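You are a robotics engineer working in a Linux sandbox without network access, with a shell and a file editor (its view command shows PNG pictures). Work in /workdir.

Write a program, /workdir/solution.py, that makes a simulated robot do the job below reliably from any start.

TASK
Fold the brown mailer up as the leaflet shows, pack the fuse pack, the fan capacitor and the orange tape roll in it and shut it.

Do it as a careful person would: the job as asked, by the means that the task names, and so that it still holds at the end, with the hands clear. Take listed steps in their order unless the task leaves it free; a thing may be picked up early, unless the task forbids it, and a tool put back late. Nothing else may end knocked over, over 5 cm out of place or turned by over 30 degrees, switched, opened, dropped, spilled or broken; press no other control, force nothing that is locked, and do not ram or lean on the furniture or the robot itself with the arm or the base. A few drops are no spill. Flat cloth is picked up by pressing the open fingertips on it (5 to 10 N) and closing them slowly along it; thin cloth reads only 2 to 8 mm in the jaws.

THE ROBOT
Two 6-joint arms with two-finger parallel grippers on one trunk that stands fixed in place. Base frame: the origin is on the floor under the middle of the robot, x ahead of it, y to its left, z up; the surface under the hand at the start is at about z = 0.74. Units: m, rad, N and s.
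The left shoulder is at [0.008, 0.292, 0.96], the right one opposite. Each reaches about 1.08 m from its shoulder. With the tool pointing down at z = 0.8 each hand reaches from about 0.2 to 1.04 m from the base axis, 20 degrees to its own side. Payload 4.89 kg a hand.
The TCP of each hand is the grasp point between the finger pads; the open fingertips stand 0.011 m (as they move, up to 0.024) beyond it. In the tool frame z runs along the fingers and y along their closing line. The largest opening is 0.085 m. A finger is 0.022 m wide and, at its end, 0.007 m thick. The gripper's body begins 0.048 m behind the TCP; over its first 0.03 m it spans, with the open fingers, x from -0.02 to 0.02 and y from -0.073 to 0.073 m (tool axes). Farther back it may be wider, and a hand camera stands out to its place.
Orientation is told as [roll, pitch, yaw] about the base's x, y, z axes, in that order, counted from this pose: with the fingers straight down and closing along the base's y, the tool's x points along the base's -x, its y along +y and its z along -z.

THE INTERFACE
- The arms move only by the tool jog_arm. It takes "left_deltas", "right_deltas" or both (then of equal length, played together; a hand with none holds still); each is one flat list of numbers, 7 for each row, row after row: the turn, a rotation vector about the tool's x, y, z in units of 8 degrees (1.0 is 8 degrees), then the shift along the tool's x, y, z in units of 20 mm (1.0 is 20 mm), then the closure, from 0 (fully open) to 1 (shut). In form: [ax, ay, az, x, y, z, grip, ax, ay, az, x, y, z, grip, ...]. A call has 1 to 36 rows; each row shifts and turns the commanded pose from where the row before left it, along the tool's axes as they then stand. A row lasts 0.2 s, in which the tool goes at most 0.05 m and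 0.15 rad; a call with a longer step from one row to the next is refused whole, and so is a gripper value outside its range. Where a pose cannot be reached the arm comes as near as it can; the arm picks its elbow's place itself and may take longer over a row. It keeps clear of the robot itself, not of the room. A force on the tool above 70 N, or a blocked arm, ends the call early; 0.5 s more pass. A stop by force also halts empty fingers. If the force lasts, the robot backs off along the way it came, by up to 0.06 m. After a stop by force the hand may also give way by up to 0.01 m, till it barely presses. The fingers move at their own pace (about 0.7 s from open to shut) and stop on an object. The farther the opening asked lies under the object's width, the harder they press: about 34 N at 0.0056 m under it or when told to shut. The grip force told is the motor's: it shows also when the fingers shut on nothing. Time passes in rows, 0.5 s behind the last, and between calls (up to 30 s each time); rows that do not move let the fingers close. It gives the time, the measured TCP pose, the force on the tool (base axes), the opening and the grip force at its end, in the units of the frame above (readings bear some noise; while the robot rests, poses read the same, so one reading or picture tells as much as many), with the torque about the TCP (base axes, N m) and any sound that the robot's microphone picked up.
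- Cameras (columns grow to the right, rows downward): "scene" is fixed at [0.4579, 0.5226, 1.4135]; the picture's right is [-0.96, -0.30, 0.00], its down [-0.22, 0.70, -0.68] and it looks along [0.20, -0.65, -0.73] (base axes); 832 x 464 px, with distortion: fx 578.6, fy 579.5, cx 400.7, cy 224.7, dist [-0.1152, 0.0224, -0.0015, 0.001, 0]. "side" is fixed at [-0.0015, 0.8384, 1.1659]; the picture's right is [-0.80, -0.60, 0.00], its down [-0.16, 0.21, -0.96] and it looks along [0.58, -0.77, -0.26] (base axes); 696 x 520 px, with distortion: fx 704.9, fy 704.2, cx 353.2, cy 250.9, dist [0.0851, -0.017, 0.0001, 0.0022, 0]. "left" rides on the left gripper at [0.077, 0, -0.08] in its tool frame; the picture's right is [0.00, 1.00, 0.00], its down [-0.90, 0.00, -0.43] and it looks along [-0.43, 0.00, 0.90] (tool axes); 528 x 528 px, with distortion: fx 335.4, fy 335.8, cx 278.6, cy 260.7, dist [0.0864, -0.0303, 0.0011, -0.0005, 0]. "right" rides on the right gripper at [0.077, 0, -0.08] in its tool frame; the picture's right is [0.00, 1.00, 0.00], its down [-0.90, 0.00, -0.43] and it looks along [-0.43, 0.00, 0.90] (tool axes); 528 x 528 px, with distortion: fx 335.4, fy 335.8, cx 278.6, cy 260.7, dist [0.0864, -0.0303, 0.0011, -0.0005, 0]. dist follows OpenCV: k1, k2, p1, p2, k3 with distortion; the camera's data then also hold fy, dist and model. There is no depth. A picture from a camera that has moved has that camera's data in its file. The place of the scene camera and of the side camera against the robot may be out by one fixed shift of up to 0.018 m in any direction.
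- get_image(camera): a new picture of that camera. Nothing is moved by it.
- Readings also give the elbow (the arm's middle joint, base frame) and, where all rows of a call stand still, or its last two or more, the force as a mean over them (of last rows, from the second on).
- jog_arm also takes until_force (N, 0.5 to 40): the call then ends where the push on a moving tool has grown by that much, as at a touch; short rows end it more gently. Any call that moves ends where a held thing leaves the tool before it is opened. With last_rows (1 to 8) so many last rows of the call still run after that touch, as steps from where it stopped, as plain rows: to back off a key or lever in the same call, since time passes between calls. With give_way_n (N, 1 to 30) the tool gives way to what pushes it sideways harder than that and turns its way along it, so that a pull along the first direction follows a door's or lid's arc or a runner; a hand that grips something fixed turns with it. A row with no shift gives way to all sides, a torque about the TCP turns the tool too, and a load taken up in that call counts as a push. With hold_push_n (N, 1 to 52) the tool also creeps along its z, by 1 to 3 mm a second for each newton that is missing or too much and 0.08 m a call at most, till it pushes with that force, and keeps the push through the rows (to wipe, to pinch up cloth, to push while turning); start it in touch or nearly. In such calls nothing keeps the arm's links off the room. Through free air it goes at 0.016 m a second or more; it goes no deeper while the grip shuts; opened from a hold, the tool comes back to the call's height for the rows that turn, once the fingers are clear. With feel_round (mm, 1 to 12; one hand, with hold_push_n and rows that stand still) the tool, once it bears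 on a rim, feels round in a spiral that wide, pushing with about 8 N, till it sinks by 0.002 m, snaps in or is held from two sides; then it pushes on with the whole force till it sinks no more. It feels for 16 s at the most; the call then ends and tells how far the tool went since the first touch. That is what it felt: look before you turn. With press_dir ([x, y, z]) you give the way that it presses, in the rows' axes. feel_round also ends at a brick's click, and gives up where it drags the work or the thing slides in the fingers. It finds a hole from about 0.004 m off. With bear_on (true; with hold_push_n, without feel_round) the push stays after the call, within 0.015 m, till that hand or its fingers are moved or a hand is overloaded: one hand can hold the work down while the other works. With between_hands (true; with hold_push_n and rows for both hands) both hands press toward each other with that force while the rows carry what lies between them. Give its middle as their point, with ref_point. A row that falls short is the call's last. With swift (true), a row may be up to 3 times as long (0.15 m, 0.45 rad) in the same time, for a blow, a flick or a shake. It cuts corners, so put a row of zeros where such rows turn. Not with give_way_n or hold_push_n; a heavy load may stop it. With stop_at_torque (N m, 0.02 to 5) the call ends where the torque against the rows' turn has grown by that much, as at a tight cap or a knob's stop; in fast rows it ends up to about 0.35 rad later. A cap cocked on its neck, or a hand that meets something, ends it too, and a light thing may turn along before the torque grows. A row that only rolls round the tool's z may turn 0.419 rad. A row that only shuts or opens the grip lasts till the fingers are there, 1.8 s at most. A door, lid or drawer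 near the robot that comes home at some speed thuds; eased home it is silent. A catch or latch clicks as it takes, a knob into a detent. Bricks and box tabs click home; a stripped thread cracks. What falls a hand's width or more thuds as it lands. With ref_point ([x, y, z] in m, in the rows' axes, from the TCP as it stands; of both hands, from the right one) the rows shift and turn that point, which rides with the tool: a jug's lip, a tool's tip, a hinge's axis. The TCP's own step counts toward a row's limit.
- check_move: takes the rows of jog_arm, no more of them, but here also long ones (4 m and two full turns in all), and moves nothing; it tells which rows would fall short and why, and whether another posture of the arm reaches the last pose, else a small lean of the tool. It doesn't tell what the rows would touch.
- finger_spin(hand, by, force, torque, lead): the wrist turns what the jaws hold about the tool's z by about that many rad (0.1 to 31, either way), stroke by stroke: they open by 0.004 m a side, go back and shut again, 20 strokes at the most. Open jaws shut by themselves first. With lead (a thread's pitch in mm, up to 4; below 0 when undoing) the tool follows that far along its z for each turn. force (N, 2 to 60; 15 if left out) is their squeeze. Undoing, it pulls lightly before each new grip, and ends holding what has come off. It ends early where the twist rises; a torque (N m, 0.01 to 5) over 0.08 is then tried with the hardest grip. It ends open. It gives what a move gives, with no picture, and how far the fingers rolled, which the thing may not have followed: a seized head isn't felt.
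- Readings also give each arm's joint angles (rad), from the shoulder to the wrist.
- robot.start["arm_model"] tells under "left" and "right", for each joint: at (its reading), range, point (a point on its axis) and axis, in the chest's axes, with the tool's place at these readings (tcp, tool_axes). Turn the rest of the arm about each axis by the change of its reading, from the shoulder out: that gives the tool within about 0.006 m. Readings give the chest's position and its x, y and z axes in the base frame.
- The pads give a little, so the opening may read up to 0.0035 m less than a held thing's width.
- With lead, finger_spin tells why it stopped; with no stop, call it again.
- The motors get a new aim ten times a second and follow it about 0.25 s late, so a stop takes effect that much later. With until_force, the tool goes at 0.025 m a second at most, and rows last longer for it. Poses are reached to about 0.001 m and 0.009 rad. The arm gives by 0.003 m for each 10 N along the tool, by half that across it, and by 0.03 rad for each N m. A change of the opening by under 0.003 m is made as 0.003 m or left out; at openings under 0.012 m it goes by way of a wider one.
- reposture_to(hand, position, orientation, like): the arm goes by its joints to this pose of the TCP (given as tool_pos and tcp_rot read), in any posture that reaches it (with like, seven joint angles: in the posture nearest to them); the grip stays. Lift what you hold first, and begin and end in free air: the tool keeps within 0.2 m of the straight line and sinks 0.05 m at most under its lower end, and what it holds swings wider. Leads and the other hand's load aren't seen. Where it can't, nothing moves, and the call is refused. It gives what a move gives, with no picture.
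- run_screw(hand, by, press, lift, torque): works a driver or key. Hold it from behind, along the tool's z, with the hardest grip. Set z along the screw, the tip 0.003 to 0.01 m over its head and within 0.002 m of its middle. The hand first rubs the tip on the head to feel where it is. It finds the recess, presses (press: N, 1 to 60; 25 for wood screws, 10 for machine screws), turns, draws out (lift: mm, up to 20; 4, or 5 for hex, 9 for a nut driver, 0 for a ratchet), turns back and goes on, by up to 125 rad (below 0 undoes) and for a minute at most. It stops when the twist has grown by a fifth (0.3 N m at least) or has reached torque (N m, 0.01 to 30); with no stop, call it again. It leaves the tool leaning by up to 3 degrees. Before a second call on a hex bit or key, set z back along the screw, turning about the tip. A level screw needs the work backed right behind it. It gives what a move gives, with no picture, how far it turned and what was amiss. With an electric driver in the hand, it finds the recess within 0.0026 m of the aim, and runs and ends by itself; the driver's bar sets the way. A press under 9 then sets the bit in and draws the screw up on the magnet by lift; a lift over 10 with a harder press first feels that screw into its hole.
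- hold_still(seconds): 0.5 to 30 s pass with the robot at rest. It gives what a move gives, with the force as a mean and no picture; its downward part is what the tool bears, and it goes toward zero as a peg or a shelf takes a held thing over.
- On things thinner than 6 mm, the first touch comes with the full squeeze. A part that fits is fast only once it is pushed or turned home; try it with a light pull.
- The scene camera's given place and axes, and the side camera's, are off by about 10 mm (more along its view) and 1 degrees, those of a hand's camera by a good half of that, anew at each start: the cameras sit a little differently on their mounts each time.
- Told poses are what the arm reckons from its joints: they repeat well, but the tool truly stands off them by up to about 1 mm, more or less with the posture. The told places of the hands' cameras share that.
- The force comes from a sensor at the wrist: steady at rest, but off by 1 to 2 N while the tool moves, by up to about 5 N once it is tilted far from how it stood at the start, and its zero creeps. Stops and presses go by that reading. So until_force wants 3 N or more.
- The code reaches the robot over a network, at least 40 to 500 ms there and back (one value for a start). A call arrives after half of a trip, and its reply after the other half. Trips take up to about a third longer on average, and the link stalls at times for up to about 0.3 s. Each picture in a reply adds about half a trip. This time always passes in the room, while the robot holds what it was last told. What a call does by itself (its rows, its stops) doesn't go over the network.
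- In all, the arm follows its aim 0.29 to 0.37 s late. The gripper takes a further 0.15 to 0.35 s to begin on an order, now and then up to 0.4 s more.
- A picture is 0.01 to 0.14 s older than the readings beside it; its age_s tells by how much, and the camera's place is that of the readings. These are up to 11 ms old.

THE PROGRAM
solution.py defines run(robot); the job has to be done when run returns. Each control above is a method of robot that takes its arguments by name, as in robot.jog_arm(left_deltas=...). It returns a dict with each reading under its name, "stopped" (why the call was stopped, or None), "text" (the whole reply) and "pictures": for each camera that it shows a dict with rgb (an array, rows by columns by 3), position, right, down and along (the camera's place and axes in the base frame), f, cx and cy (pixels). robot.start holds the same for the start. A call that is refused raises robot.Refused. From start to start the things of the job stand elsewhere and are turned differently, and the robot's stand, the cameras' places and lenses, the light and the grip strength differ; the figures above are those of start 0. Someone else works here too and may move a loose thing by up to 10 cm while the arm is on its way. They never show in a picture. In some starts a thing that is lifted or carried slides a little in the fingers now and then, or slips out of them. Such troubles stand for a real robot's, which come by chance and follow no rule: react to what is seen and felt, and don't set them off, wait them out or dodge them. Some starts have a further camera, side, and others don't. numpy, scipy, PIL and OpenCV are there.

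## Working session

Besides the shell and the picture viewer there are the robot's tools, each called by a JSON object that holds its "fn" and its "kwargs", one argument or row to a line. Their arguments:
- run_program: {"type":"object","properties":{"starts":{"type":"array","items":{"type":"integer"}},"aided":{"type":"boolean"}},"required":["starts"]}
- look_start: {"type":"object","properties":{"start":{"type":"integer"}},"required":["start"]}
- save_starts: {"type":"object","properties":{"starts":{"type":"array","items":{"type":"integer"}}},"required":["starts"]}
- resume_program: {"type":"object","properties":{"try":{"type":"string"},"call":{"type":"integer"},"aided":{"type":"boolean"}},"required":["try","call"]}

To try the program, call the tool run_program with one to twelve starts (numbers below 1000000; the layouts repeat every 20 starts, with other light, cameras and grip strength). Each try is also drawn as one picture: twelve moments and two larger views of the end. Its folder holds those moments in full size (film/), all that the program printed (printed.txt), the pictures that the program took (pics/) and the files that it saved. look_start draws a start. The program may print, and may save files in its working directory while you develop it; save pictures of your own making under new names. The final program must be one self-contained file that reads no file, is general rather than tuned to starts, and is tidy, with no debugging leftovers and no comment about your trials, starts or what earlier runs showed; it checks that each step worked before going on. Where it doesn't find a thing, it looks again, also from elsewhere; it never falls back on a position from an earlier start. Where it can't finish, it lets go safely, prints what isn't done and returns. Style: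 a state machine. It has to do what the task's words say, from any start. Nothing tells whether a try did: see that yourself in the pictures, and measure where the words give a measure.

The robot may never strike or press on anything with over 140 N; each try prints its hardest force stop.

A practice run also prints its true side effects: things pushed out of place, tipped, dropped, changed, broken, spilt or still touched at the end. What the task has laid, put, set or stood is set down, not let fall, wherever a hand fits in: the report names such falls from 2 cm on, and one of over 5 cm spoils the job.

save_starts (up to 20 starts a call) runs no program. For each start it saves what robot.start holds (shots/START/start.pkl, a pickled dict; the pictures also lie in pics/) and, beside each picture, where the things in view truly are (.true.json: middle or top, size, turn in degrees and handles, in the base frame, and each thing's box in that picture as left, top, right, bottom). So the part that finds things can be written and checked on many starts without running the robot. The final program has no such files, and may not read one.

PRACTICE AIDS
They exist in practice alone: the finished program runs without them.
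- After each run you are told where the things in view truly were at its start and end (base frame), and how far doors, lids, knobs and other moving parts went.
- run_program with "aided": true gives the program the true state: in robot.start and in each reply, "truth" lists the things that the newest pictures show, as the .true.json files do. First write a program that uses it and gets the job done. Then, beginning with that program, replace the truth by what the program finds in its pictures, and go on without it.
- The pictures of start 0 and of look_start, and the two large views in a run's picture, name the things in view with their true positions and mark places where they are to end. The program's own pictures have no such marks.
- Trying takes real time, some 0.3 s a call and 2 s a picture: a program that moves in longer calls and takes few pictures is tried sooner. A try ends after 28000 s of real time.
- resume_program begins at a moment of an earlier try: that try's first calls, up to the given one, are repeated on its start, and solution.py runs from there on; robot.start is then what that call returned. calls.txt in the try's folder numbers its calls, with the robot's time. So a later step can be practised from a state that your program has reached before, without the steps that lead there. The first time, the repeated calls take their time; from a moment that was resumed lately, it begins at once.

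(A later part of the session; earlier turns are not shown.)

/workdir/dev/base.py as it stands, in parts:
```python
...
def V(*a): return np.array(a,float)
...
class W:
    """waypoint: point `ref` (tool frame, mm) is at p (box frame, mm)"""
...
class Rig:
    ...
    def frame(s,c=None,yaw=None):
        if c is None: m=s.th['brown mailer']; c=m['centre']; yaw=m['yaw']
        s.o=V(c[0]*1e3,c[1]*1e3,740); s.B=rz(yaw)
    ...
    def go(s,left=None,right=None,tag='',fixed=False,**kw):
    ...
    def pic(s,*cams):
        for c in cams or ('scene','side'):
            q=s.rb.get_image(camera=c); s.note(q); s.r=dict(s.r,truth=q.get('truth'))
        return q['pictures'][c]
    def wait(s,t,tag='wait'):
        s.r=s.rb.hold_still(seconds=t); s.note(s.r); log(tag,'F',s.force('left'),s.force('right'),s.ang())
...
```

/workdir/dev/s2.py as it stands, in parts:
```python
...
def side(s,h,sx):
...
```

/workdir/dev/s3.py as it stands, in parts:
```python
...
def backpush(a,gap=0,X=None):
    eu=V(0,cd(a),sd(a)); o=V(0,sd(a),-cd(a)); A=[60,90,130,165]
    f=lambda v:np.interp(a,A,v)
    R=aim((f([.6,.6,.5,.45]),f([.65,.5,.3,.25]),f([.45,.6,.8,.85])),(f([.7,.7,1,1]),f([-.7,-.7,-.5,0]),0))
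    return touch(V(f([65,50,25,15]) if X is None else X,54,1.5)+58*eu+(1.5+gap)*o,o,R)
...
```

```bash
cd /workdir; ls; ls dev; cat dev/base.py
```

```text
all_scene.png
dev
pics
runs
shots
solution.py
start0
tab.py
tab2.py
v.png
v2.png
b.sh
base.py
e1.py
e2.py
e3.py
e4.py
e5.py
e6.py
e7.py
e8.py
e9.py
l.sh
m.py
r1.py
r2.py
r3.py
s1.py
s2.py
s3.py
vis.py
import numpy as np, cv2, pickle, time
from scipy.spatial.transform import Rotation as Rot
np.set_printoptions(precision=1,suppress=True,linewidth=200)
R0=np.diag([-1.,1.,-1.])
def rpy2R(r): return Rot.from_euler('xyz',r).as_matrix()@R0
def rx(d): return Rot.from_euler('x',d,degrees=True).as_matrix()
def ry(d): return Rot.from_euler('y',d,degrees=True).as_matrix()
def rz(d): return Rot.from_euler('z',d,degrees=True).as_matrix()
def ori(az,tilt,spin): return rz(az)@ry(-tilt)@rz(spin)@R0
def V(*a): return np.array(a,float)
def sd(a): return np.sin(np.radians(a))
def cd(a): return np.cos(np.radians(a))
LOG=open('log.txt','w')
def log(*a): print(*a,file=LOG,flush=True)
SH={'front wall':'F','back wall':'B','lid':'L','tuck flap':'T'}
for s in ('left','right'):
    for k,v in {'front ear':'fe','back ear':'be','outer wall':'o','wall top':'t','inner wall':'i','lid wing':'w'}.items(): SH[s+' '+k]=s[0]+v
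def tipz(w): return 11+13*np.sqrt(max(0,1-(w/85)**2))
def unit(v): v=V(*v); return v/np.linalg.norm(v)
def aim(b,cam):
    z=-unit(b); x=unit(V(*cam)-z*np.dot(cam,z)); return np.column_stack([x,np.cross(z,x),z])
def split(R,h):
    z=-R[:,2]; ax=V(-z[1],z[0],0); n=np.linalg.norm(ax); sw=ax/n*np.arctan2(n,z[2]) if n>1e-9 else ax*0
    M=Rot.from_rotvec(-sw).as_matrix()@R@R0
    mid=np.radians(-20 if h=='left' else 20)
    return V(sw[0],sw[1],(np.arctan2(M[1,0],M[0,0])-mid+np.pi)%(2*np.pi)-np.pi+mid)
def join(u): return Rot.from_rotvec([u[0],u[1],0]).as_matrix()@rz(np.degrees(u[2]))@R0
class W:
    """waypoint: point `ref` (tool frame, mm) is at p (box frame, mm)"""
    def __init__(s,p,R,g=None,ref=(0,0,24),v=25,w=7): s.p=V(*p);s.R=R;s.g=g;s.ref=V(*ref);s.v=v;s.w=w
class Rig:
    def __init__(s,robot):
        s.rb=robot; s.r=robot.start; s.n=0; s.th={}; s.cmd={}
        s.g={h:float(np.clip(1-s.r[h+'_width']/0.085,0,1)) for h in ('left','right')}
        for h in s.g:
            if s.g[h]<.02: s.g[h]=0.
            if s.r[h+'_grasp_force']>10: s.g[h]=1.
        s.note(s.r)
    def note(s,r):
        for t in r.get('truth',[]) or []: s.th[t['name']]=t
    def frame(s,c=None,yaw=None):
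        if c is None: m=s.th['brown mailer']; c=m['centre']; yaw=m['yaw']
        s.o=V(c[0]*1e3,c[1]*1e3,740); s.B=rz(yaw)
    def pose(s,h):
        return s.B.T@(V(*s.r[h+'_tool_pos'])*1e3-s.o), s.B.T@rpy2R(s.r[h+'_tcp_rot'])
    def force(s,h): return s.B.T@V(*s.r[h+'_ft_force'])
    def tip(s,h,ref=(0,0,24)):
        p,R=s.pose(h); return p+R@V(*ref)
    def rows(s,h,ws,ns=None):
        p,R=s.cmd.get(h) or s.pose(h); out=[]; g=s.g[h]; cnt=[]
        for k,w in enumerate(ws):
            q=p+R@w.ref; u0=split(s.B@R,h); u1=split(s.B@w.R,h); a=np.degrees(np.linalg.norm(u1-u0))
            n=max(1,int(np.ceil(max(np.linalg.norm(w.p-q)/w.v,a/w.w)-1e-3)))
            if ns: n=ns[k]
            cnt.append(n); Ra=R; g0=g; g=g if w.g is None else w.g
            for i in range(1,n+1):
                Rn=s.B.T@join(u0+(u1-u0)*i/n); rv=Rot.from_matrix(R.T@Rn).as_rotvec(); pn=q+(w.p-q)*i/n-Rn@w.ref
                out.append(list(rv/np.radians(8))+list(R.T@(pn-p)/20)+[g]); p,R=pn,Rn
        return out,cnt,(p,R,g)
    def go(s,left=None,right=None,tag='',fixed=False,**kw):
        P={h:(w if isinstance(w,list) else [w]) for h,w in (('left',left),('right',right)) if w is not None}
        res={h:s.rows(h,w) for h,w in P.items()}
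        if len(P)==2 and len(P['left'])==len(P['right']):
            ns=list(np.maximum(res['left'][1],res['right'][1])); res={h:s.rows(h,w,ns) for h,w in P.items()}
        N=max(len(x[0]) for x in res.values())
        rows={h:x[0]+[[0]*6+[x[2][2]]]*(N-len(x[0])) for h,x in res.items()}
        for i in range(0,N,36):
            s.r=s.rb.jog_arm(**{h+'_deltas':[float(v) for r in x[i:i+36] for v in r] for h,x in rows.items()},**kw); s.note(s.r)
            if s.r['stopped'] or 'out of reach' in s.r['text']: break
        for h,x in res.items():
            s.g[h]=x[2][2]; s.cmd[h]=None if s.r['stopped'] or 'hold_push_n' in kw or 'give_way_n' in kw else x[2][:2]
        for h,x in res.items():
            if s.cmd[h] is not None and np.linalg.norm(s.force(h))<2.5 and not kw and not fixed:
                (p,R),(pm,Rm)=s.cmd[h],s.pose(h); d=np.abs(np.array(x[0])[:,3:6]).sum()*20
                k=0.8 if d>60 else 0.4 if d>15 else 0.2 if d>1 else 0
                s.cmd[h]=p+k*(pm-p),R@Rot.from_rotvec(0.3*k*Rot.from_matrix(R.T@Rm).as_rotvec()).as_matrix()
        extra=[l for l in s.r['text'].split('\n') if not l.startswith(('time_s','left_','right_','chest','stops so far','left joints','right joints'))]
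        if s.r['stopped'] and not extra: extra=['STOP '+str(s.r['stopped'])]
        if any('out of reach' in e for e in extra): log(s.r['text']); raise RuntimeError('reach '+tag+str(extra))
        if tag or extra: log(f"{tag}",*[f"{h[0]}: {s.tip(h,P[h][-1].ref)} e{s.tip(h,P[h][-1].ref)-P[h][-1].p}" for h in P],'F',s.force('left'),s.force('right'),s.ang(),(' '.join(extra).replace('the force on the tool changed by as much as was asked; the commanded pose now lies on the row','TOUCH').split("'s line")[0][:170]))
        if s.r['stopped'] and 'left the tool' in s.r['text']:
            import re
            done=i+int(re.search(r'in row (\d+)',s.r['text']).group(1))-1
            rest={h:P[h][min(len(P[h])-1,int(np.searchsorted(np.cumsum(res[h][1]),done,side='right'))):] for h in P}
            return s.go(**rest,tag=tag+'+',fixed=fixed,**kw)
        if s.r['stopped'] and 'until_force' not in kw: s.pic(); raise RuntimeError('stopped '+tag)
        return s.r
    def ang(s):
        now={t['name']:t for t in s.r.get('truth',[]) or []}
        o=' '.join(f"{v}{now['brown mailer '+k]['now']:.0f}" for k,v in SH.items() if 'brown mailer '+k in now and abs(now['brown mailer '+k]['now'])>=1)
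        if 'brown mailer' in now:
            m=now['brown mailer']; o+=f" |{(s.B.T@(V(*m['centre'])*1e3-s.o)).round().astype(int)} {m['yaw']:.0f} t{m['tilt']}"
        return o
    def pic(s,*cams):
        for c in cams or ('scene','side'):
            q=s.rb.get_image(camera=c); s.note(q); s.r=dict(s.r,truth=q.get('truth'))
        return q['pictures'][c]
    def wait(s,t,tag='wait'):
        s.r=s.rb.hold_still(seconds=t); s.note(s.r); log(tag,'F',s.force('left'),s.force('right'),s.ang())
    def press(s,h,f,n=3,**kw):
        s.r=s.rb.jog_arm(**{h+'_deltas':([0]*6+[s.g[h]])*n},hold_push_n=f,bear_on=True,**kw); s.note(s.r)
        s.cmd[h]=None
        log('press',h,s.tip(h),s.force(h),s.r['stopped'])
def pd(R,d): return [float(x) for x in R.T@V(*d)]
def servo(s,h,F,n=3,tag='servo'):
    """shift the commanded pose until the force on the tool is F (box frame)"""
    for i in range(n):
        p,R=s.cmd[h]; d=(s.force(h)-V(*F))*0.27
        if np.abs(d).max()<0.35: break
        w=W(p+d,R,ref=(0,0,0),v=4); s.go(**{h:[w,w,w]},tag=tag)
def drag(s,c1,yaw1,pts=((-65,0),(65,0))):
    """slide the blank to centre c1 (m), yaw1"""
    A=ori(0,22,90); Bq=ori(180,22,-90)
    (a,b)=pts
    s.go(left=W((*a,120),A,1),right=W((*b,120),Bq,1))
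    s.go(left=W((*a,10),A,1),right=W((*b,10),Bq,1))
    s.go(left=W((*a,0),A,1,v=3),right=W((*b,0),Bq,1,v=3),tag='dragdown')
    y0=np.degrees(np.arctan2(s.B[1,0],s.B[0,0])); d=s.B.T@(V(c1[0]*1e3,c1[1]*1e3,740)-s.o)
    n=int(max(np.linalg.norm(d)/8,abs(yaw1-y0)/3))+1; L=[];Rr=[]
    for i in range(1,n+1):
        M=rz((yaw1-y0)*i/n); L.append(W(M@V(*a,0)+d*i/n,M@A));Rr.append(W(M@V(*b,0)+d*i/n,M@Bq))
    s.go(left=L,right=Rr,tag='dragged')
    s.go(left=W(L[-1].p+V(0,0,60),L[-1].R),right=W(Rr[-1].p+V(0,0,60),Rr[-1].R))
    s.cmd={}; s.pic(); s.frame()
```

```bash
cd /workdir/dev; cat s1.py; echo ------; cat s2.py; echo ------; cat s3.py; echo -----; cat e9.py; echo ----; cat b.sh l.sh m.py
```

```text
def G(w): return float(np.clip(1-w/85,0,1))
def u(a): return V(0,-cd(a),sd(a))
def nrm(a): return V(0,sd(a),cd(a))
LEFT=V(-1,0,0)
def slide(s,c,yaw):
    for i in range(3):
        m=s.th['brown mailer']
        if np.hypot(m['centre'][0]-c[0],m['centre'][1]-c[1])<0.006 and abs(m['yaw']-yaw)<2.5: break
        drag(s,c,yaw)
def flip(s,X=-30):
    HB=V(X,54,1.5); P=aim((0.45,0.5,0.75),(0.5,0.55,-0.67))
    w=40
    def fork(a,tool,r,off,w,g=None):
        "middle of the jaws' tips at radius r, off the panel's plane"
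        return W(HB+r*u(a)+off*nrm(a),aim(u(tool),LEFT),G(w) if g is None else g,ref=(0,0,tipz(w)))
    def low(a,tool,r,z,w):
        k=fork(a,tool,r,z,w); k.p=k.p+nrm(tool)*w/2; return k
    k=low(0,45,205,40,w)
    s.go(left=k,right=W((45,105,14),P,1))
    s.go(right=W((45,105,5),P,1),left=low(0,45,195,-16,w));servo(s,'right',(0,0,25),2,'')
    s.go(left=[low(0,45,169,-16,w),low(2,45,169,-10,w),low(10,45,168,-9,w),low(20,45,166,-8,w),low(30,45,162,-6,w),low(40,45,158,-3,w),low(48,48,150,-1.5,w)],tag='under')
    def held(a,t,sl=25,r=42,w=3,off=0,d=V(0,0,0)): return W(d+HB+108*u(a)+r*u(t)+off*nrm(t),aim(u(t)*cd(sl)+LEFT*sd(sl),LEFT),1 if w<4 else G(w))
    s.go(left=[held(a,a,np.interp(a,[60,95],[0,25]),w=10,off=3) for a in range(50,96,5)],tag='95')
    s.go(left=[held(95,95)]*5,tag='pinch')
    p=s.tip('right'); s.go(right=[W(p+V(10,12,20),P),W(p+V(220,0,150),aim((0.5,0.2,0.8),(0.5,0.55,-0.67)))],tag='off')
    s.go(left=[held(a,a,r=41) for a in list(range(100,141,5))+[140]*3],tag='140'); s.wait(3)
    s.go(left=[held(a,a) for a in range(135,79,-5)],tag='80')
    d=s.B.T@(V(580,0,740)-s.o)
    s.go(left=[held(a,np.interp(a,[0,80],[90,80])) for a in range(75,-1,-5)],tag='down')
    s.go(left=[held(0,90,d=V(0,0,6)),held(0,90,d=d+V(0,0,6)),held(0,90,d=d)],tag='moved')
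    s.o=s.o+s.B@d; s.cmd={}
    s.go(left=[held(0,t) for t in (95,100,105,110,115,120,120,120)],tag='115'); s.wait(3)
    s.go(left=[held(0,t) for t in (115,110,105,100,95,90)],tag='90'); s.pic()
------
def tips(w,sides=(-1,1)):
    z=tipz(w); return np.array([(x,k*(w/2+y),z-dz) for k in sides for y,dz0 in ((0,0),(7,0),(13,6)) for x,dz in ((-11,dz0+3),(-8,dz0),(8,dz0),(11,dz0+3))])
def touch(q,o,R,w=0,sides=(-1,1),**kw):
    "fingertip against the plane through q with normal o"
    P=tips(w,sides); ref=P[P[:,2]>=P[:,2].max()-.1].mean(0)
    return W(q-o*((P-ref)@R.T@o).min(),R,G(w),ref=ref,**kw)
def ear(s,h,sx,sy,a,top=170):
    ex=V(sx,0,0); eu=V(0,sy*cd(a),sd(a)); en=V(0,-sy*sd(a),cd(a)); H=V(sx*90,sy*54,1.5)
    def at(e,gap=0):
        r=np.interp(e,[0,45,170],[18,20,24]) if sy>0 else 40
        o=sd(e)*ex-cd(e)*en; b=V(0.76*sx,np.interp(e,[0,30,170],[0.15,0,-0.3] if sy>0 else [-0.1,0,0.3]),0.6)
        return touch(H+r*eu+36*(cd(e)*ex+sd(e)*en)+(1.5+gap)*o,o,aim(b,(0,-1,0)))
    e0=-55 if sy>0 else 0
    k=at(e0,15); k0=W(k.p+V(sx*70,sy*20,40),k.R,1,k.ref)
    s.go(**{h:[k0,W(k.p+V(sx*20,sy*10,10),k.R,1,k.ref),k]})
    for es in (list(range(e0,46,11)),(60,75,90),(105,120,135,150),(160,top,top,top)): s.go(**{h:[at(e) for e in es]},tag=f'ear{es[-1]}')
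    s.wait(2)
    k=at(60,8); s.go(**{h:[at(e) for e in (150,135,120,105,90,75)]+[k,W(k.p+V(sx*80,0,40),k.R,1,k.ref)]},tag='back')
def chain(sx,o,t,i,c):
    "point at c along the inner wall on its pushed face, and that face's normal"
    d=lambda a:V(sx*cd(a),0,sd(a))
    n=V(sx*sd(o+t+i),0,-cd(o+t+i))
    return V(sx*93,0,1.5)+73*d(o)+7*d(o+t)+c*d(o+t+i)+1.5*n,n
def side(s,h,sx):
    g='left' if h=='right' else 'right'
    def T(t): return aim((sx*sd(t),0,cd(t)),(0,-1,0))
    inner=(1,) if (T(0)[:,1]@V(sx,0,0))<0 else (-1,)
    p,R=s.cmd.get(g) or s.pose(g); piv=V(-sx*244,0,0); M=ry(-sx*4)
    s.go(**{g:W(piv+M@(p-piv)+V(0,0,3),M@R,ref=(0,0,0),v=6),h:W((sx*290,0,60),T(50),1)},tag='tilt')
    s.go(**{h:[W((sx*275,0,8),T(50),1),W((sx*236,0,8),T(50),1)]},tag='under')
    def at(o,t,c,tau,w=0):
        q,n=chain(sx,o,t,t,c); return touch(q,n,T(tau),w,inner)
    def up(psi,c,w):
        k=at(0,psi/2,c,50,w); k.p=k.p+V(0,0,26); return k
    def low(x,z,w,tau=50,**kw): return W((sx*x,0,z),T(tau),G(w),(0,-inner[0]*w/2,tipz(w)),**kw)
    s.go(**{h:[up(psi,c,w) for psi,c,w in ((0,60,0),(15,60,0),(30,60,10),(45,58,20),(60,54,30),(75,50,40),(90,45,50),(100,42,50))]},tag='psi100')
    s.go(**{h:[low(185,14,50,v=10),low(170,11,50,v=10),low(154,11,50,v=10)]},tag='in')
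    s.go(**{g:W(p,R,ref=(0,0,0),v=6)},tag='lowered')
    def lift(o):
        w=np.interp(o,[10,90],[50,70]); r=np.interp(o,[10,45,90],[61,58,50])
        return touch(V(sx*(93+r*cd(o)+1.5*sd(o)),0,1.5+r*sd(o)-1.5*cd(o)),V(sx*sd(o),0,-cd(o)),T(50),w,(-inner[0],))
    for os_ in ((15,22,30,38,45),(52,60,67,75),(80,85,89)): s.go(**{h:[lift(o) for o in os_]},tag=f'o{os_[-1]}')
    def vee(t,tau,c=45,gap=1):
        w=60
        for _ in range(4):
            k=at(90,t,c,tau,w); outer=k.p+k.R@(V(0,-inner[0]*w/2,tipz(w))-k.ref)
            w=np.clip(w+(94.5+gap-sx*outer[0])/cd(tau),3,80)
        return at(90,t,c,tau,w)
    for ts in ((35,40,45,50,55),(60,65,70),(75,80,85),(88,90,90,90)):
        s.go(**{h:[vee(t,np.interp(t,[35,45,70,90],[45,38,18,8])) for t in ts]},tag=f't{ts[-1]} w{s.r[h+"_width"]}')
    k=vee(90,8); k.g=1; s.go(**{h:[k]*4},tag='shut'); log(s.r[h+'_width']); s.pic()
    p,R=s.pose(h); s.go(**{h:[W(p,R,G(30),(0,0,0))]*4+[W(p+V(sx*10,0,90),R,G(30),(0,0,0))]},tag='free'); s.pic()
------
def front(t,X=-30,sl=25,r=42): return W(V(X,-54,1.5)+r*u(t),aim(u(t)*cd(sl)+LEFT*sd(sl),LEFT),1)
def backpush(a,gap=0,X=None):
    eu=V(0,cd(a),sd(a)); o=V(0,sd(a),-cd(a)); A=[60,90,130,165]
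    f=lambda v:np.interp(a,A,v)
    R=aim((f([.6,.6,.5,.45]),f([.65,.5,.3,.25]),f([.45,.6,.8,.85])),(f([.7,.7,1,1]),f([-.7,-.7,-.5,0]),0))
    return touch(V(f([65,50,25,15]) if X is None else X,54,1.5)+58*eu+(1.5+gap)*o,o,R)
def overfold(s,top=165):
    k=backpush(55,12)
    s.go(left=front(50),right=[W(k.p+V(160,0,100),k.R,1,k.ref),W(k.p+V(110,0,10),k.R,1,k.ref),k],tag='behind')
    for A in ((60,70,80,90),(100,110,120,130,135),(140,145,150,150),(155,155),(160,160),(165,165),(170,170),(175,175)):
        s.go(right=[backpush(a) for a in A],tag=f'b{A[-1]}')
        if s.force('right')[2]>22: break
    s.wait(3); s.pic()
    k=backpush(80,10)
    s.go(right=[backpush(a) for a in range(A[-1]-5,79,-8)]+[k,W(k.p+V(70,10,0),k.R,1,k.ref)],tag='back')
    s.go(left=front(90),tag='f90')
-----
def run(robot):
    s=Rig(robot); s.frame([0.58,0.0],-92); s.pic()
    overfold(s); s.pic()
    ear(s,'right',1,1,90); s.go(right=W((200,-20,120),s.pose('right')[1])); ear(s,'right',1,-1,90); s.pic()
    side(s,'right',1)
----
#!/bin/bash
cd /workdir/dev; cat base.py "$@" > ../solution.py
#!/bin/bash
d=$(ls -d /workdir/runs/* | tail -1); echo $d; sed -E 's/ +/ /g; s/\[ /[/g; s/ \]/]/g; s/\.[0-9]? / /g; s/\.[0-9]?\]/]/g; s/-0\b/0/g' $d/log.txt | cut -c1-${2:-260} | tail -${1:-70}; tail -2 $d/printed.txt | cut -c1-300
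import sys,glob,cv2,numpy as np
d=sorted(glob.glob('/workdir/runs/*'))[-1]
if sys.argv[1].isdigit() and len(sys.argv[1])==3: d=glob.glob(f'/workdir/runs/{sys.argv[1]}_*')[0]; sys.argv.pop(1)
pat=sys.argv[1]; n=int(sys.argv[2]); H=int(sys.argv[3]) if len(sys.argv)>3 else 400
fs=sorted(glob.glob(f'{d}/pics/*{pat}*.png'))[-n:]
ims=[cv2.imread(f) for f in fs]; ims=[cv2.resize(i,(i.shape[1]*H//i.shape[0],H),interpolation=cv2.INTER_AREA) for i in ims]
rows=[[]]
for i in ims:
    if sum(x.shape[1] for x in rows[-1])+i.shape[1]>1500: rows.append([])
    rows[-1].append(i)
rows=[np.hstack(r) for r in rows]; Wd=max(r.shape[1] for r in rows)
cv2.imwrite('/workdir/v.png',np.vstack([np.pad(r,((0,0),(0,Wd-r.shape[1]),(0,0))) for r in rows])); print([f.split('/')[-1] for f in fs])
```

View /workdir/start0/pics/000_scene.png

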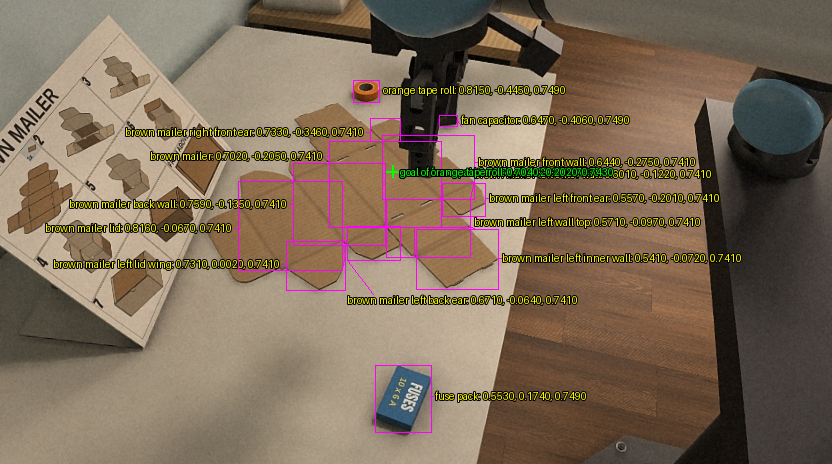

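```bash
cd /workdir; dev/l.sh 60 220; ls runs; cat shots/3/pics/000_scene.true.json | head -c 5000
```

```text
/workdir/runs/028_start3
behind l: [-29 -81 33] e[0 0 0] r: [65 109 33] e[0 0 0] F [0 0 4] [0 0 0] F50 B64 |[-1 0 2] -92 t0 
b90 r: [50 66 59] e[0 0 0] F [0 0 4] [0 1 1] F52 B88 |[-1 0 4] -92 t2 
b135 r: [24 19 48] e[0 0 1] F [0 0 4] [1 4 2] F54 B135 L-2 |[-1 0 5] -92 t4 
b150 r: [22 12 41] e[3 5 5] F [-2 -6 5] [5 14 10] F50 B141 L-9 rbe-7 |[-1 -3 1] -92 t0 
b155 r: [21 9 39] e[3 5 7] F [-3 -6 5] [9 12 16] F50 B144 L-13 rbe-15 |[-1 -3 1] -92 t0 
b160 r: [20 7 36] e[4 5 10] F [-2 -6 4] [9 10 23] F50 B147 L-18 T-1 rbe-22 |[-1 -3 1] -92 t0 
wait F [-3 -6 5] [10 8 19] F50 B149 L-21 T-1 rbe-30 |[-1 -3 1] -92 t0
back r: [125 95 55] e[0 0 0] F [0 -1 5] [0 0 0] F50 B86 L-8 rbe-14 |[0 0 2] -92 t0 
f90 l: [-29 -53 43] e[0 0 0] F [1 1 2] [0 0 0] F90 B84 L-8 lbe-14 rbe-14 |[0 0 1] -92 t0 
ear44 r: [123 36 21] e[0 0 0] F [0 -1 3] [0 3 -1] F90 B91 L-8 rbe41 |[0 -1 2] -93 t0 
ear90 r: [96 17 22] e[0 0 0] F [0 0 3] [1 2 0] F90 B92 L-8 rbe88 |[0 0 1] -93 t0 
ear150 r: [63 26 24] e[0 0 0] F [-1 0 3] [1 1 0] F90 B80 L-8 rbe142 |[-1 1 1] -92 t0 
ear170 r: [56 36 25] e[0 0 0] F [-1 1 3] [0 0 0] F90 B70 L-8 rbe154 |[-1 1 1] -92 t0 
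wait F [-1 0 2] [0 0 0] F90 B70 L-8 rbe154 |[-1 1 1] -92 t0
back r: [202 32 61] e[0 0 0] F [-1 0 3] [0 1 0] F90 B70 lbe-14 rbe88 |[-1 0 1] -92 t0 
ear44 r: [123 -37 41] e[0 0 0] F [0 2 2] [0 0 0] F90 B71 lbe-14 rfe41 rbe88 |[-1 1 2] -91 t0 
ear90 r: [97 -18 41] e[0 0 0] F [-1 1 1] [0 0 0] F90 B71 lbe-14 rfe86 rbe88 |[-1 1 2] -92 t0 
ear150 r: [63 -27 41] e[0 0 0] F [-1 0 1] [0 1 0] F90 B71 lbe-14 rfe149 rbe88 |[-1 0 2] -92 t0 
ear170 r: [56 -36 41] e[0 0 0] F [-1 0 2] [0 1 0] F90 B71 lbe-14 rfe168 rbe88 |[-1 0 1] -92 t0 
wait F [-1 0 2] [0 1 0] F90 B71 lbe-14 rfe168 rbe88 |[-1 0 1] -92 t0
back r: [202 -32 81] e[0 0 0] F [0 0 1] [0 1 0] F90 B71 lbe-14 rfe96 rbe88 |[0 0 2] -92 t0 
tilt l: [-45 -53 81] e[0 0 -1] r: [290 0 59] e[0 0 0] F [0 1 -1] [0 1 0] F84 B71 L-8 lbe-12 lo2 rfe96 rbe88 |[-1 0 15] -92 t7 
under r: [235 0 7] e[0 0 0] F [0 0 0] [0 2 0] F84 B71 lbe-11 lo2 rfe96 rbe88 |[-1 -1 15] -92 t7 
psi100 r: [166 0 76] e[0 0 1] F [-3 0 0] [3 2 1] F84 B71 lbe-11 rfe96 rbe88 ro42 rt8 ri7 |[-8 -2 10] -93 t6 
in r: [154 0 10] e[0 0 0] F [-1 1 0] [0 1 0] F86 B72 lbe-11 rfe96 rbe88 ro63 rt4 ri3 |[-10 0 12] -92 t6 
lowered l: [-40 -53 65] e[0 0 0] F [-2 0 2] [0 1 0] F90 B72 lbe-11 rfe96 rbe88 ro66 rt1 ri1 |[-3 1 2] -92 t0 
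o45 r: [137 0 38] e[0 0 0] F [-1 0 1] [0 1 0] F90 B72 lbe-11 rfe96 rbe89 ro88 rt1 ri1 |[-2 1 2] -92 t0 
o75 r: [111 0 51] e[0 0 0] F [-2 0 0] [2 2 0] F90 B72 lbe-11 rfe96 rbe91 ro90 rt18 ri12 |[-3 1 2] -92 t0 
o89 r: [98 0 52] e[0 0 0] F [-2 1 0] [2 0 0] F90 B72 L-8 rfe96 rbe91 ro90 rt26 ri12 |[-3 0 2] -92 t0 
t55 w0.0736 r: [43 0 68] e[0 0 1] F [-2 0 0] [0 1 2] F90 B72 L-8 rfe96 rbe98 ro90 rt68 ri39 |[-2 0 2] -92 t0 
t70 w0.0584 r: [54 0 45] e[0 0 0] F [0 1 0] [0 0 3] F90 B71 L-8 rfe96 rbe94 ro90 rt63 ri76 |[-1 0 2] -92 t0 
t85 w0.0413 r: [70 0 36] e[-2 0 5] F [2 1 0] [-6 0 10] F90 B71 L-8 rfe92 rbe89 ro89 rt60 ri103 |[-1 0 2] -92 t0 
t90 w0.0216 r: [78 0 33] e[-2 0 4] F [4 2 0] [-8 0 9] F89 B71 L-8 rfe90 rbe89 ro90 rt58 ri113 |[0 0 2] -92 t0 
shut r: [79 0 33] e[-1 0 3] F [4 2 1] [-6 -1 11] F89 B70 lbe-11 rfe90 rbe90 ro90 rt58 ri116 |[0 0 2] -92 t0 
0.014
free r: [101 0 145] e[0 0 0] F [0 1 1] [0 0 0] F90 B71 L-8 lo1 rfe90 rbe85 ro51 rt34 ri66 |[0 0 3] -92 t1 
002_start3
003_start2
004_start2
005_start2
006_start2
007_start2
008_start2
009_start2
010_start2
011_start2
012_start2
013_start2
014_start2
015_start2
016_start2
017_start2
018_start2
019_start2
020_start2
021_start3
022_start3
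023_start3
024_start3
025_start3
026_start3
027_start3
028_start3
{"time_s": 0.0, "things": [{"name": "brown mailer", "centre": [0.502, -0.002, 0.741], "size": [0.186, 0.108, 0.003], "yaw": -92.0, "tilt": 0, "foot_top_z": [0.74, 0.743], "box": [330, 241, 417, 313]}, {"name": "fuse pack", "centre": [0.675, 0.303, 0.749], "size": [0.07, 0.045, 0.018], "yaw": -14.0, "tilt": 0, "foot_top_z": [0.74, 0.758], "box": [379, 174, 411, 191]}, {"name": "brown mailer inside", "top": [0.506, -0.002, 0.743], "size": [0.142, 0.081], "yaw": -92.0}, {"name": "fan capacitor", "centre": [0.686, -0.216, 0.749], "size": [0.047, 0.04, 0.018], "yaw": 53.0, "tilt": 0, "foot_top_z": [0.74, 0.758], "box": [506, 303, 532, 332]}, {"name": "orange tape roll", "centre": [0.462, -0.308, 0.749], "size": [0.052, 0.052, 0.018], "yaw": -75.0, "tilt": 0, "foot_top_z": [0.74, 0.758], "box": [401, 384, 438, 422]}, {"name": "brown mailer left lid wing", "centre": [0.684, 0.102, 0.741], "handles": [[0.694, 0.13, 0.741]], "moves": "turns", "axis": [1.0, -0.03, 0.0], "pivot": [0.682, 0.075, 0.741], "now": 0.0, "shut_open": [90.0, 0.0], "box": [417, 214, 459, 237]}, {"name": "brown mailer left back ear", "centre": [0.594, 0.109, 0.741], "handles": [[0.591, 0.127, 0.741]], "moves": "turns", "axis": [1.0, -0.03, 0.0], "pivot": [0.596, 0.085, 0.741], "now": 0.0, "shut_open": [90.0, 0.0], "box": [377, 225, 415, 242]}, {"name": "brown mailer left inner wall", "centre": [0.508, 0.207, 0.741], "handles": [[0.509, 0.235, 0.741]], "moves": "turns", "axis": [1.0, -0.03, 0.0], "pivot": [0.507, 0.171, 0.741], "now": 0.0, "shut_open": [90.0, 0.0], "box": [316, 207, 368, 232]}, {"name": "brown mailer left wall top", "centre": [0.507, 0.168, 0.741], "moves": "turns", "axis": [1.0, -0.03, 0.0], "pivot": [0.507, 0.164, 0.741], "now":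 0.0, "shut_open": [90.0, 0.0], "box": [323, 222, 369, 233]}, {"name": "brown mailer left outer wall", "centre": [0.506, 0.128, 0.741], "moves": "turns", "axis": [1.0, -0.03, 0.0], "pivot": [0.505, 0.091, 0.741], "now": -0.0, "shut_open": [90.0, 0.0], "box": [321, 223, 382, 253]}, {"name": "brown mailer lid", "centre": [0.682, -0.007, 0.741], "moves": "turns", "axis": [-0.03, -1.0, 0.0], "pivot": [0.629, -0.006, 0.741], "now": -0.0, "shut_open": [90.0, 0.0], "box": [417, 227, 503, 285]}, {"name": "brown mailer tuck flap", "centre": [0.767, -0.01, 0.741], "handles": [[0.792, -0.01, 0.741]], "moves": "turns", "axis": [-0.03, -1.0, 0.0], "pivot": [0.734, -0.009, 0.741], "now": -0.0, "shut_open": [90.0, 0.0], "box": [464, 223, 526, 270]}, {"name": "brown mailer back wall", "centre": [0.593, -0.005, 0.741], "moves": "turns", "axis": [-0.03, -1.0, 0.0], "pivot": [0.556, -0.004, 0.741], "now": -0.0, "shut_open": [90.0, 0.0], "box": [383, 235, 454, 297]}, {"name": "mailer leaflet", "centre": [0.956, 0.023, 0.873], "size": [0.42, 0.193, 0.265], "yaw": -94.0, "tilt": 0, "foot_top_z": [0.74, 1.005], "box": [480, 70, 674, 284]}, {"name": "brown mailer left front ear", "centre": [0.416, 0.114, 0.741], "handles": [[0.421, 0.132, 0.741]], "moves": "turns", "axis": [1.0, -0.03, 0.0], "pivot": [0.413, 0.09, 0.741], "now": -0.0, "shut_open": [90.0, 0.0], "box": [294, 241, 329, 262]}, {"name": "brown mailer right inner wall", "centre": [0.496, -0.211, 0.741], "handles": [[0.496, -0.24, 0.741]], "moves": "turns", "axis": [-1.0, 0.03, 0.0], "pivot": [0.497, -0.175, 0.741], "now": 0.0, "shut_open": [90.0, 0.0], "box": [375, 327, 452, 377]}]}
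```

```bash
cd /workdir; cut -c1-110 runs/028_start3/calls.txt | sed -n 30,100p
```

```text
30 61.2 s jog_arm
31 64.9 s hold_still
32 67.0 s jog_arm
33 67.3 s get_image
34 67.6 s get_image
35 68.0 s get_image
36 68.4 s get_image
37 74.2 s jog_arm
38 75.9 s jog_arm
39 77.8 s jog_arm
40 79.4 s jog_arm
41 80.7 s jog_arm
42 82.1 s jog_arm
43 85.8 s hold_still
44 86.0 s get_image
45 86.4 s get_image
46 90.2 s jog_arm
47 92.2 s jog_arm
48 92.4 s get_image
49 92.8 s get_image
50 96.2 s jog_arm
51 99.1 s jog_arm
52 100.6 s jog_arm
53 102.3 s jog_arm
54 103.9 s jog_arm
55 106.6 s hold_still
56 109.7 s jog_arm
57 111.5 s jog_arm
58 114.0 s jog_arm
59 115.9 s jog_arm
60 117.3 s jog_arm
61 119.0 s jog_arm
62 120.7 s jog_arm
63 123.4 s hold_still
64 126.5 s jog_arm
65 126.7 s get_image
66 127.1 s get_image
67 128.8 s jog_arm
68 130.7 s jog_arm
69 133.2 s jog_arm
70 135.4 s jog_arm
71 136.9 s jog_arm
72 139.5 s jog_arm
73 141.1 s jog_arm
74 143.2 s jog_arm
75 145.1 s jog_arm
76 146.5 s jog_arm
77 148.0 s jog_arm
78 149.7 s jog_arm
79 151.8 s jog_arm
80 152.0 s get_image
81 152.3 s get_image
82 155.0 s jog_arm
83 155.2 s get_image
84 155.6 s get_image
```

```bash
cd /workdir/dev; cat > e10.py <<'E'
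def run(robot):
    s=Rig(robot); s.frame([0.58,0.0],-92); s.pic()
    k=backpush(65,12,X=65)
    s.go(right=[W((230,20,100),k.R,1,k.ref),W(k.p+V(110,10,10),k.R,1,k.ref),k],tag='behind')
    s.go(right=[backpush(a,X=65) for a in (70,80,85,90,93,93)],tag='b93')
    s.go(right=[backpush(a,X=65) for a in (96,96,96)],tag='b96')
    s.go(right=[backpush(a,X=65) for a in (99,99,99)],tag='b99'); s.wait(2)
    k=backpush(80,10,X=65)
    s.go(right=[k,W(k.p+V(110,10,10),k.R,1,k.ref),W((260,0,100),k.R,1,k.ref)],tag='back'); s.pic()
    side(s,'right',1)
E
./b.sh s1.py s2.py s3.py e10.py
```

```text
(no output)
```

{"fn": "resume_program", "kwargs": {
  "try": "028_start3",
  "call": 66,
  "aided": true
}}

```text
start 3: the program ran to its end; ended at 175 s after 29 calls; force stops 0; side effects: pk box front is still touched; picture: runs/029_start3/film.png
truly, at the start (base frame, m): brown mailer middle [0.502, -0.002, 0.741], turned -92.0 degrees; fuse pack middle [0.675, 0.303, 0.749], turned -14.0 degrees; brown mailer inside top [0.506, -0.002, 0.743], turned -92.0 degrees; fan capacitor middle [0.686, -0.216, 0.749], turned 53.0 degrees; orange tape roll middle [0.462, -0.308, 0.749], turned -75.0 degrees; brown mailer left lid wing middle [0.684, 0.102, 0.741], turned to 0.0 degrees (shut 90.0, open 0.0); brown mailer left back ear middle [0.594, 0.109, 0.741], turned to 0.0 degrees (shut 90.0, open 0.0); brown mailer left inner wall middle [0.508, 0.207, 0.741], turned to 0.0 degrees (shut 90.0, open 0.0); brown mailer left wall top middle [0.507, 0.168, 0.741], turned to 0.0 degrees (shut 90.0, open 0.0); brown mailer left outer wall middle [0.506, 0.128, 0.741], turned to -0.0 degrees (shut 90.0, open 0.0); brown mailer lid middle [0.682, -0.007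, 0.741], turned to -0.0 degrees (shut 90.0, open 0.0); brown mailer tuck flap middle [0.767, -0.01, 0.741], turned to -0.0 degrees (shut 90.0, open 0.0); brown mailer back wall middle [0.593, -0.005, 0.741], turned to -0.0 degrees (shut 90.0, open 0.0); mailer leaflet middle [0.956, 0.023, 0.873], turned -94.0 degrees; brown mailer left front ear middle [0.416, 0.114, 0.741], turned to -0.0 degrees (shut 90.0, open 0.0); brown mailer right inner wall middle [0.496, -0.211, 0.741], turned to 0.0 degrees (shut 90.0, open 0.0)
truly, at the end (base frame, m): brown mailer middle [0.58, 0.001, 0.742], turned -92.0 degrees; fuse pack middle [0.675, 0.303, 0.749], turned -14.0 degrees; brown mailer inside top [0.584, 0.001, 0.743], turned -92.0 degrees; fan capacitor middle [0.686, -0.216, 0.749], turned 53.0 degrees; orange tape roll middle [0.462, -0.308, 0.749], turned -75.0 degrees; brown mailer front wall middle [0.526, 0.003, 0.778], turned to 89.8 degrees (shut 90.0, open 0.0); brown mailer right inner wall middle [0.576, -0.107, 0.823], turned to 50.8 degrees (shut 90.0, open 0.0); brown mailer right lid wing middle [0.653, -0.111, 0.864], turned to 0.2 degrees (shut 90.0, open 0.0); brown mailer left front ear middle [0.531, 0.117, 0.777], turned to 0.1 degrees (shut 90.0, open 0.0); brown mailer right wall top middle [0.575, -0.138, 0.802], turned to 47.5 degrees (shut 90.0, open 0.0); brown mailer right back ear middle [0.612, -0.091, 0.78], turned to 87.3 degrees (shut 90.0, open 0.0); brown mailer right front ear middle [0.547, -0.088, 0.777], turned to 89.4 degrees (shut 90.0, open 0.0); brown mailer right outer wall middle [0.576, -0.116, 0.77], turned to 50.6 degrees (shut 90.0, open 0.0); brown mailer back wall middle [0.639, -0.001, 0.778], turned to 82.3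 degrees (shut 90.0, open 0.0); brown mailer left outer wall middle [0.585, 0.131, 0.742], turned to 0.1 degrees (shut 90.0, open 0.0); brown mailer lid middle [0.658, -0.002, 0.864], turned to -7.4 degrees (shut 90.0, open 0.0)
truly, parts that move: brown mailer left lid wing turns from 90 (shut) to 0 (open) degrees: 0 at the start, 0 to 0.1 on the way, 0.1 at the end; brown mailer left back ear turns from 90 (shut) to 0 (open) degrees: 0 at the start, -13.6 to 0 on the way, -13.6 at the end; brown mailer left inner wall turns from 90 (shut) to 0 (open) degrees: 0 at the start, 0 to 0 on the way, 0 at the end; brown mailer left wall top turns from 90 (shut) to 0 (open) degrees: 0 at the start, 0 to 0.1 on the way, 0.1 at the end; brown mailer left outer wall turns from 90 (shut) to 0 (open) degrees: -0 at the start, -0 to 2.6 on the way, 0.1 at the end; brown mailer lid turns from 90 (shut) to 0 (open) degrees: -0 at the start, -21.7 to 0.1 on the way, -7.4 at the end; brown mailer tuck flap turns from 90 (shut) to 0 (open) degrees: -0 at the start, -1 to -0 on the way, -1 at the end; brown mailer back wall turns from 90 (shut) to 0 (open) degrees: -0 at the start, -0 to 149.4 on the way, 82.3 at the end
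```

```bash
cd /workdir; dev/l.sh 60 220; python3 dev/m.py s 4 330
```

```text
/workdir/runs/029_start3
behind r: [65 102 43] e[0 0 0] F [1 0 1] [0 0 0] F90 B72 L-8 lbe-14 rfe96 rbe88 |[0 0 2] -92 t0 
b93 r: [65 62 60] e[0 0 0] F [0 0 1] [0 1 0] F90 B92 L-7 lbe-14 rfe96 rbe88 |[0 0 1] -92 t0 
b96 r: [65 59 60] e[0 0 0] F [-1 -2 1] [1 3 1] F91 B93 L-7 lbe-14 rfe96 rbe88 |[0 -1 2] -93 t0 
b99 r: [65 57 61] e[0 1 1] F [-1 -3 3] [1 5 2] F91 B93 L-7 lbe-14 rfe96 rbe88 |[0 -2 2] -93 t1 
wait F [-2 -3 2] [1 4 2] F92 B93 L-7 lbe-14 rfe96 rbe88 |[0 -3 2] -93 t1
back r: [260 0 100] e[0 0 0] F [0 0 2] [0 0 0] F90 B85 L-8 lbe-14 rfe96 |[0 0 2] -92 t0 
tilt l: [-44 -54 81] e[0 0 0] r: [290 0 60] e[0 0 0] F [0 1 -1] [0 0 0] F84 B83 L-8 lbe-14 lo3 rfe96 rbe88 |[-1 -1 14] -92 t7 
under r: [235 0 7] e[0 0 0] F [0 1 0] [0 1 0] F84 B83 L-8 lbe-14 lo3 rfe96 ro1 |[-1 -1 14] -92 t7 
psi100 r: [167 0 76] e[0 0 1] F [-3 0 0] [4 2 2] F84 B83 lbe-14 rfe96 rbe88 ro42 rt8 ri6 |[-7 -2 10] -92 t7 
in r: [154 0 11] e[0 0 0] F [0 1 0] [1 1 0] F88 B82 lbe-14 rfe96 rbe88 ro65 rt4 ri3 |[-11 1 13] -92 t7 
lowered l: [-39 -53 64] e[0 0 0] F [-2 0 2] [1 1 0] F90 B82 lbe-14 rfe96 rbe88 ro66 rt2 ri1 |[-2 1 2] -92 t0 
o45 r: [137 0 38] e[0 0 0] F [-1 1 1] [0 1 0] F90 B82 lbe-14 rfe96 rbe89 ro88 rt2 ri1 |[-2 1 2] -92 t0 
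o75 r: [111 0 51] e[0 0 0] F [-3 0 2] [2 2 0] F90 B82 L-7 rfe96 rbe91 ro90 rt20 ri12 |[-2 1 1] -92 t0 
o89 r: [98 0 52] e[0 0 0] F [-3 0 1] [2 2 0] F90 B82 L-7 rfe96 rbe91 ro90 rt29 ri12 |[-2 1 1] -92 t0 
t55 w0.0721 r: [43 0 68] e[0 0 1] F [-1 0 2] [1 1 3] F90 B82 L-7 rfe96 rbe91 ro90 rt78 ri26 |[-2 0 1] -92 t0 
t70 w0.0576 r: [53 0 46] e[0 0 0] F [0 0 2] [0 0 2] F90 B82 L-7 rfe96 rbe90 ro90 rt81 ri56 |[-1 0 1] -92 t0 
t85 w0.0413 r: [71 0 33] e[-1 0 1] F [0 0 0] [-1 0 1] F90 B83 L-7 rfe89 rbe89 ro89 rt84 ri84 |[-1 0 2] -92 t0 stopped in row 3 (right hand): the held thing left the tool; the commanded pose is now the measured one
t85 w0.0413+ r: [72 0 33] e[-1 0 1] F [1 1 0] [-2 0 3] F90 B83 L-7 rfe89 rbe89 ro89 rt84 ri84 |[-1 0 2] -92 t0 
t90 w0.0196 r: [78 0 32] e[-2 0 2] F [6 2 0] [-8 0 4] F90 B83 L-7 rfe89 rbe89 ro89 rt82 ri86 |[1 0 1] -93 t0 
shut r: [78 0 32] e[-2 0 2] F [6 1 0] [-6 -2 5] F90 B83 L-7 rfe89 rbe89 ro89 rt81 ri88 |[1 0 1] -93 t0 
0.018
free r: [102 -1 144] e[1 0 0] F [0 1 0] [0 0 0] F90 B82 L-7 rfe89 rbe87 ro51 rt48 ri51 |[-1 0 2] -92 t0 
['118_scene.png', '119_side.png', '121_scene.png', '122_side.png']
```

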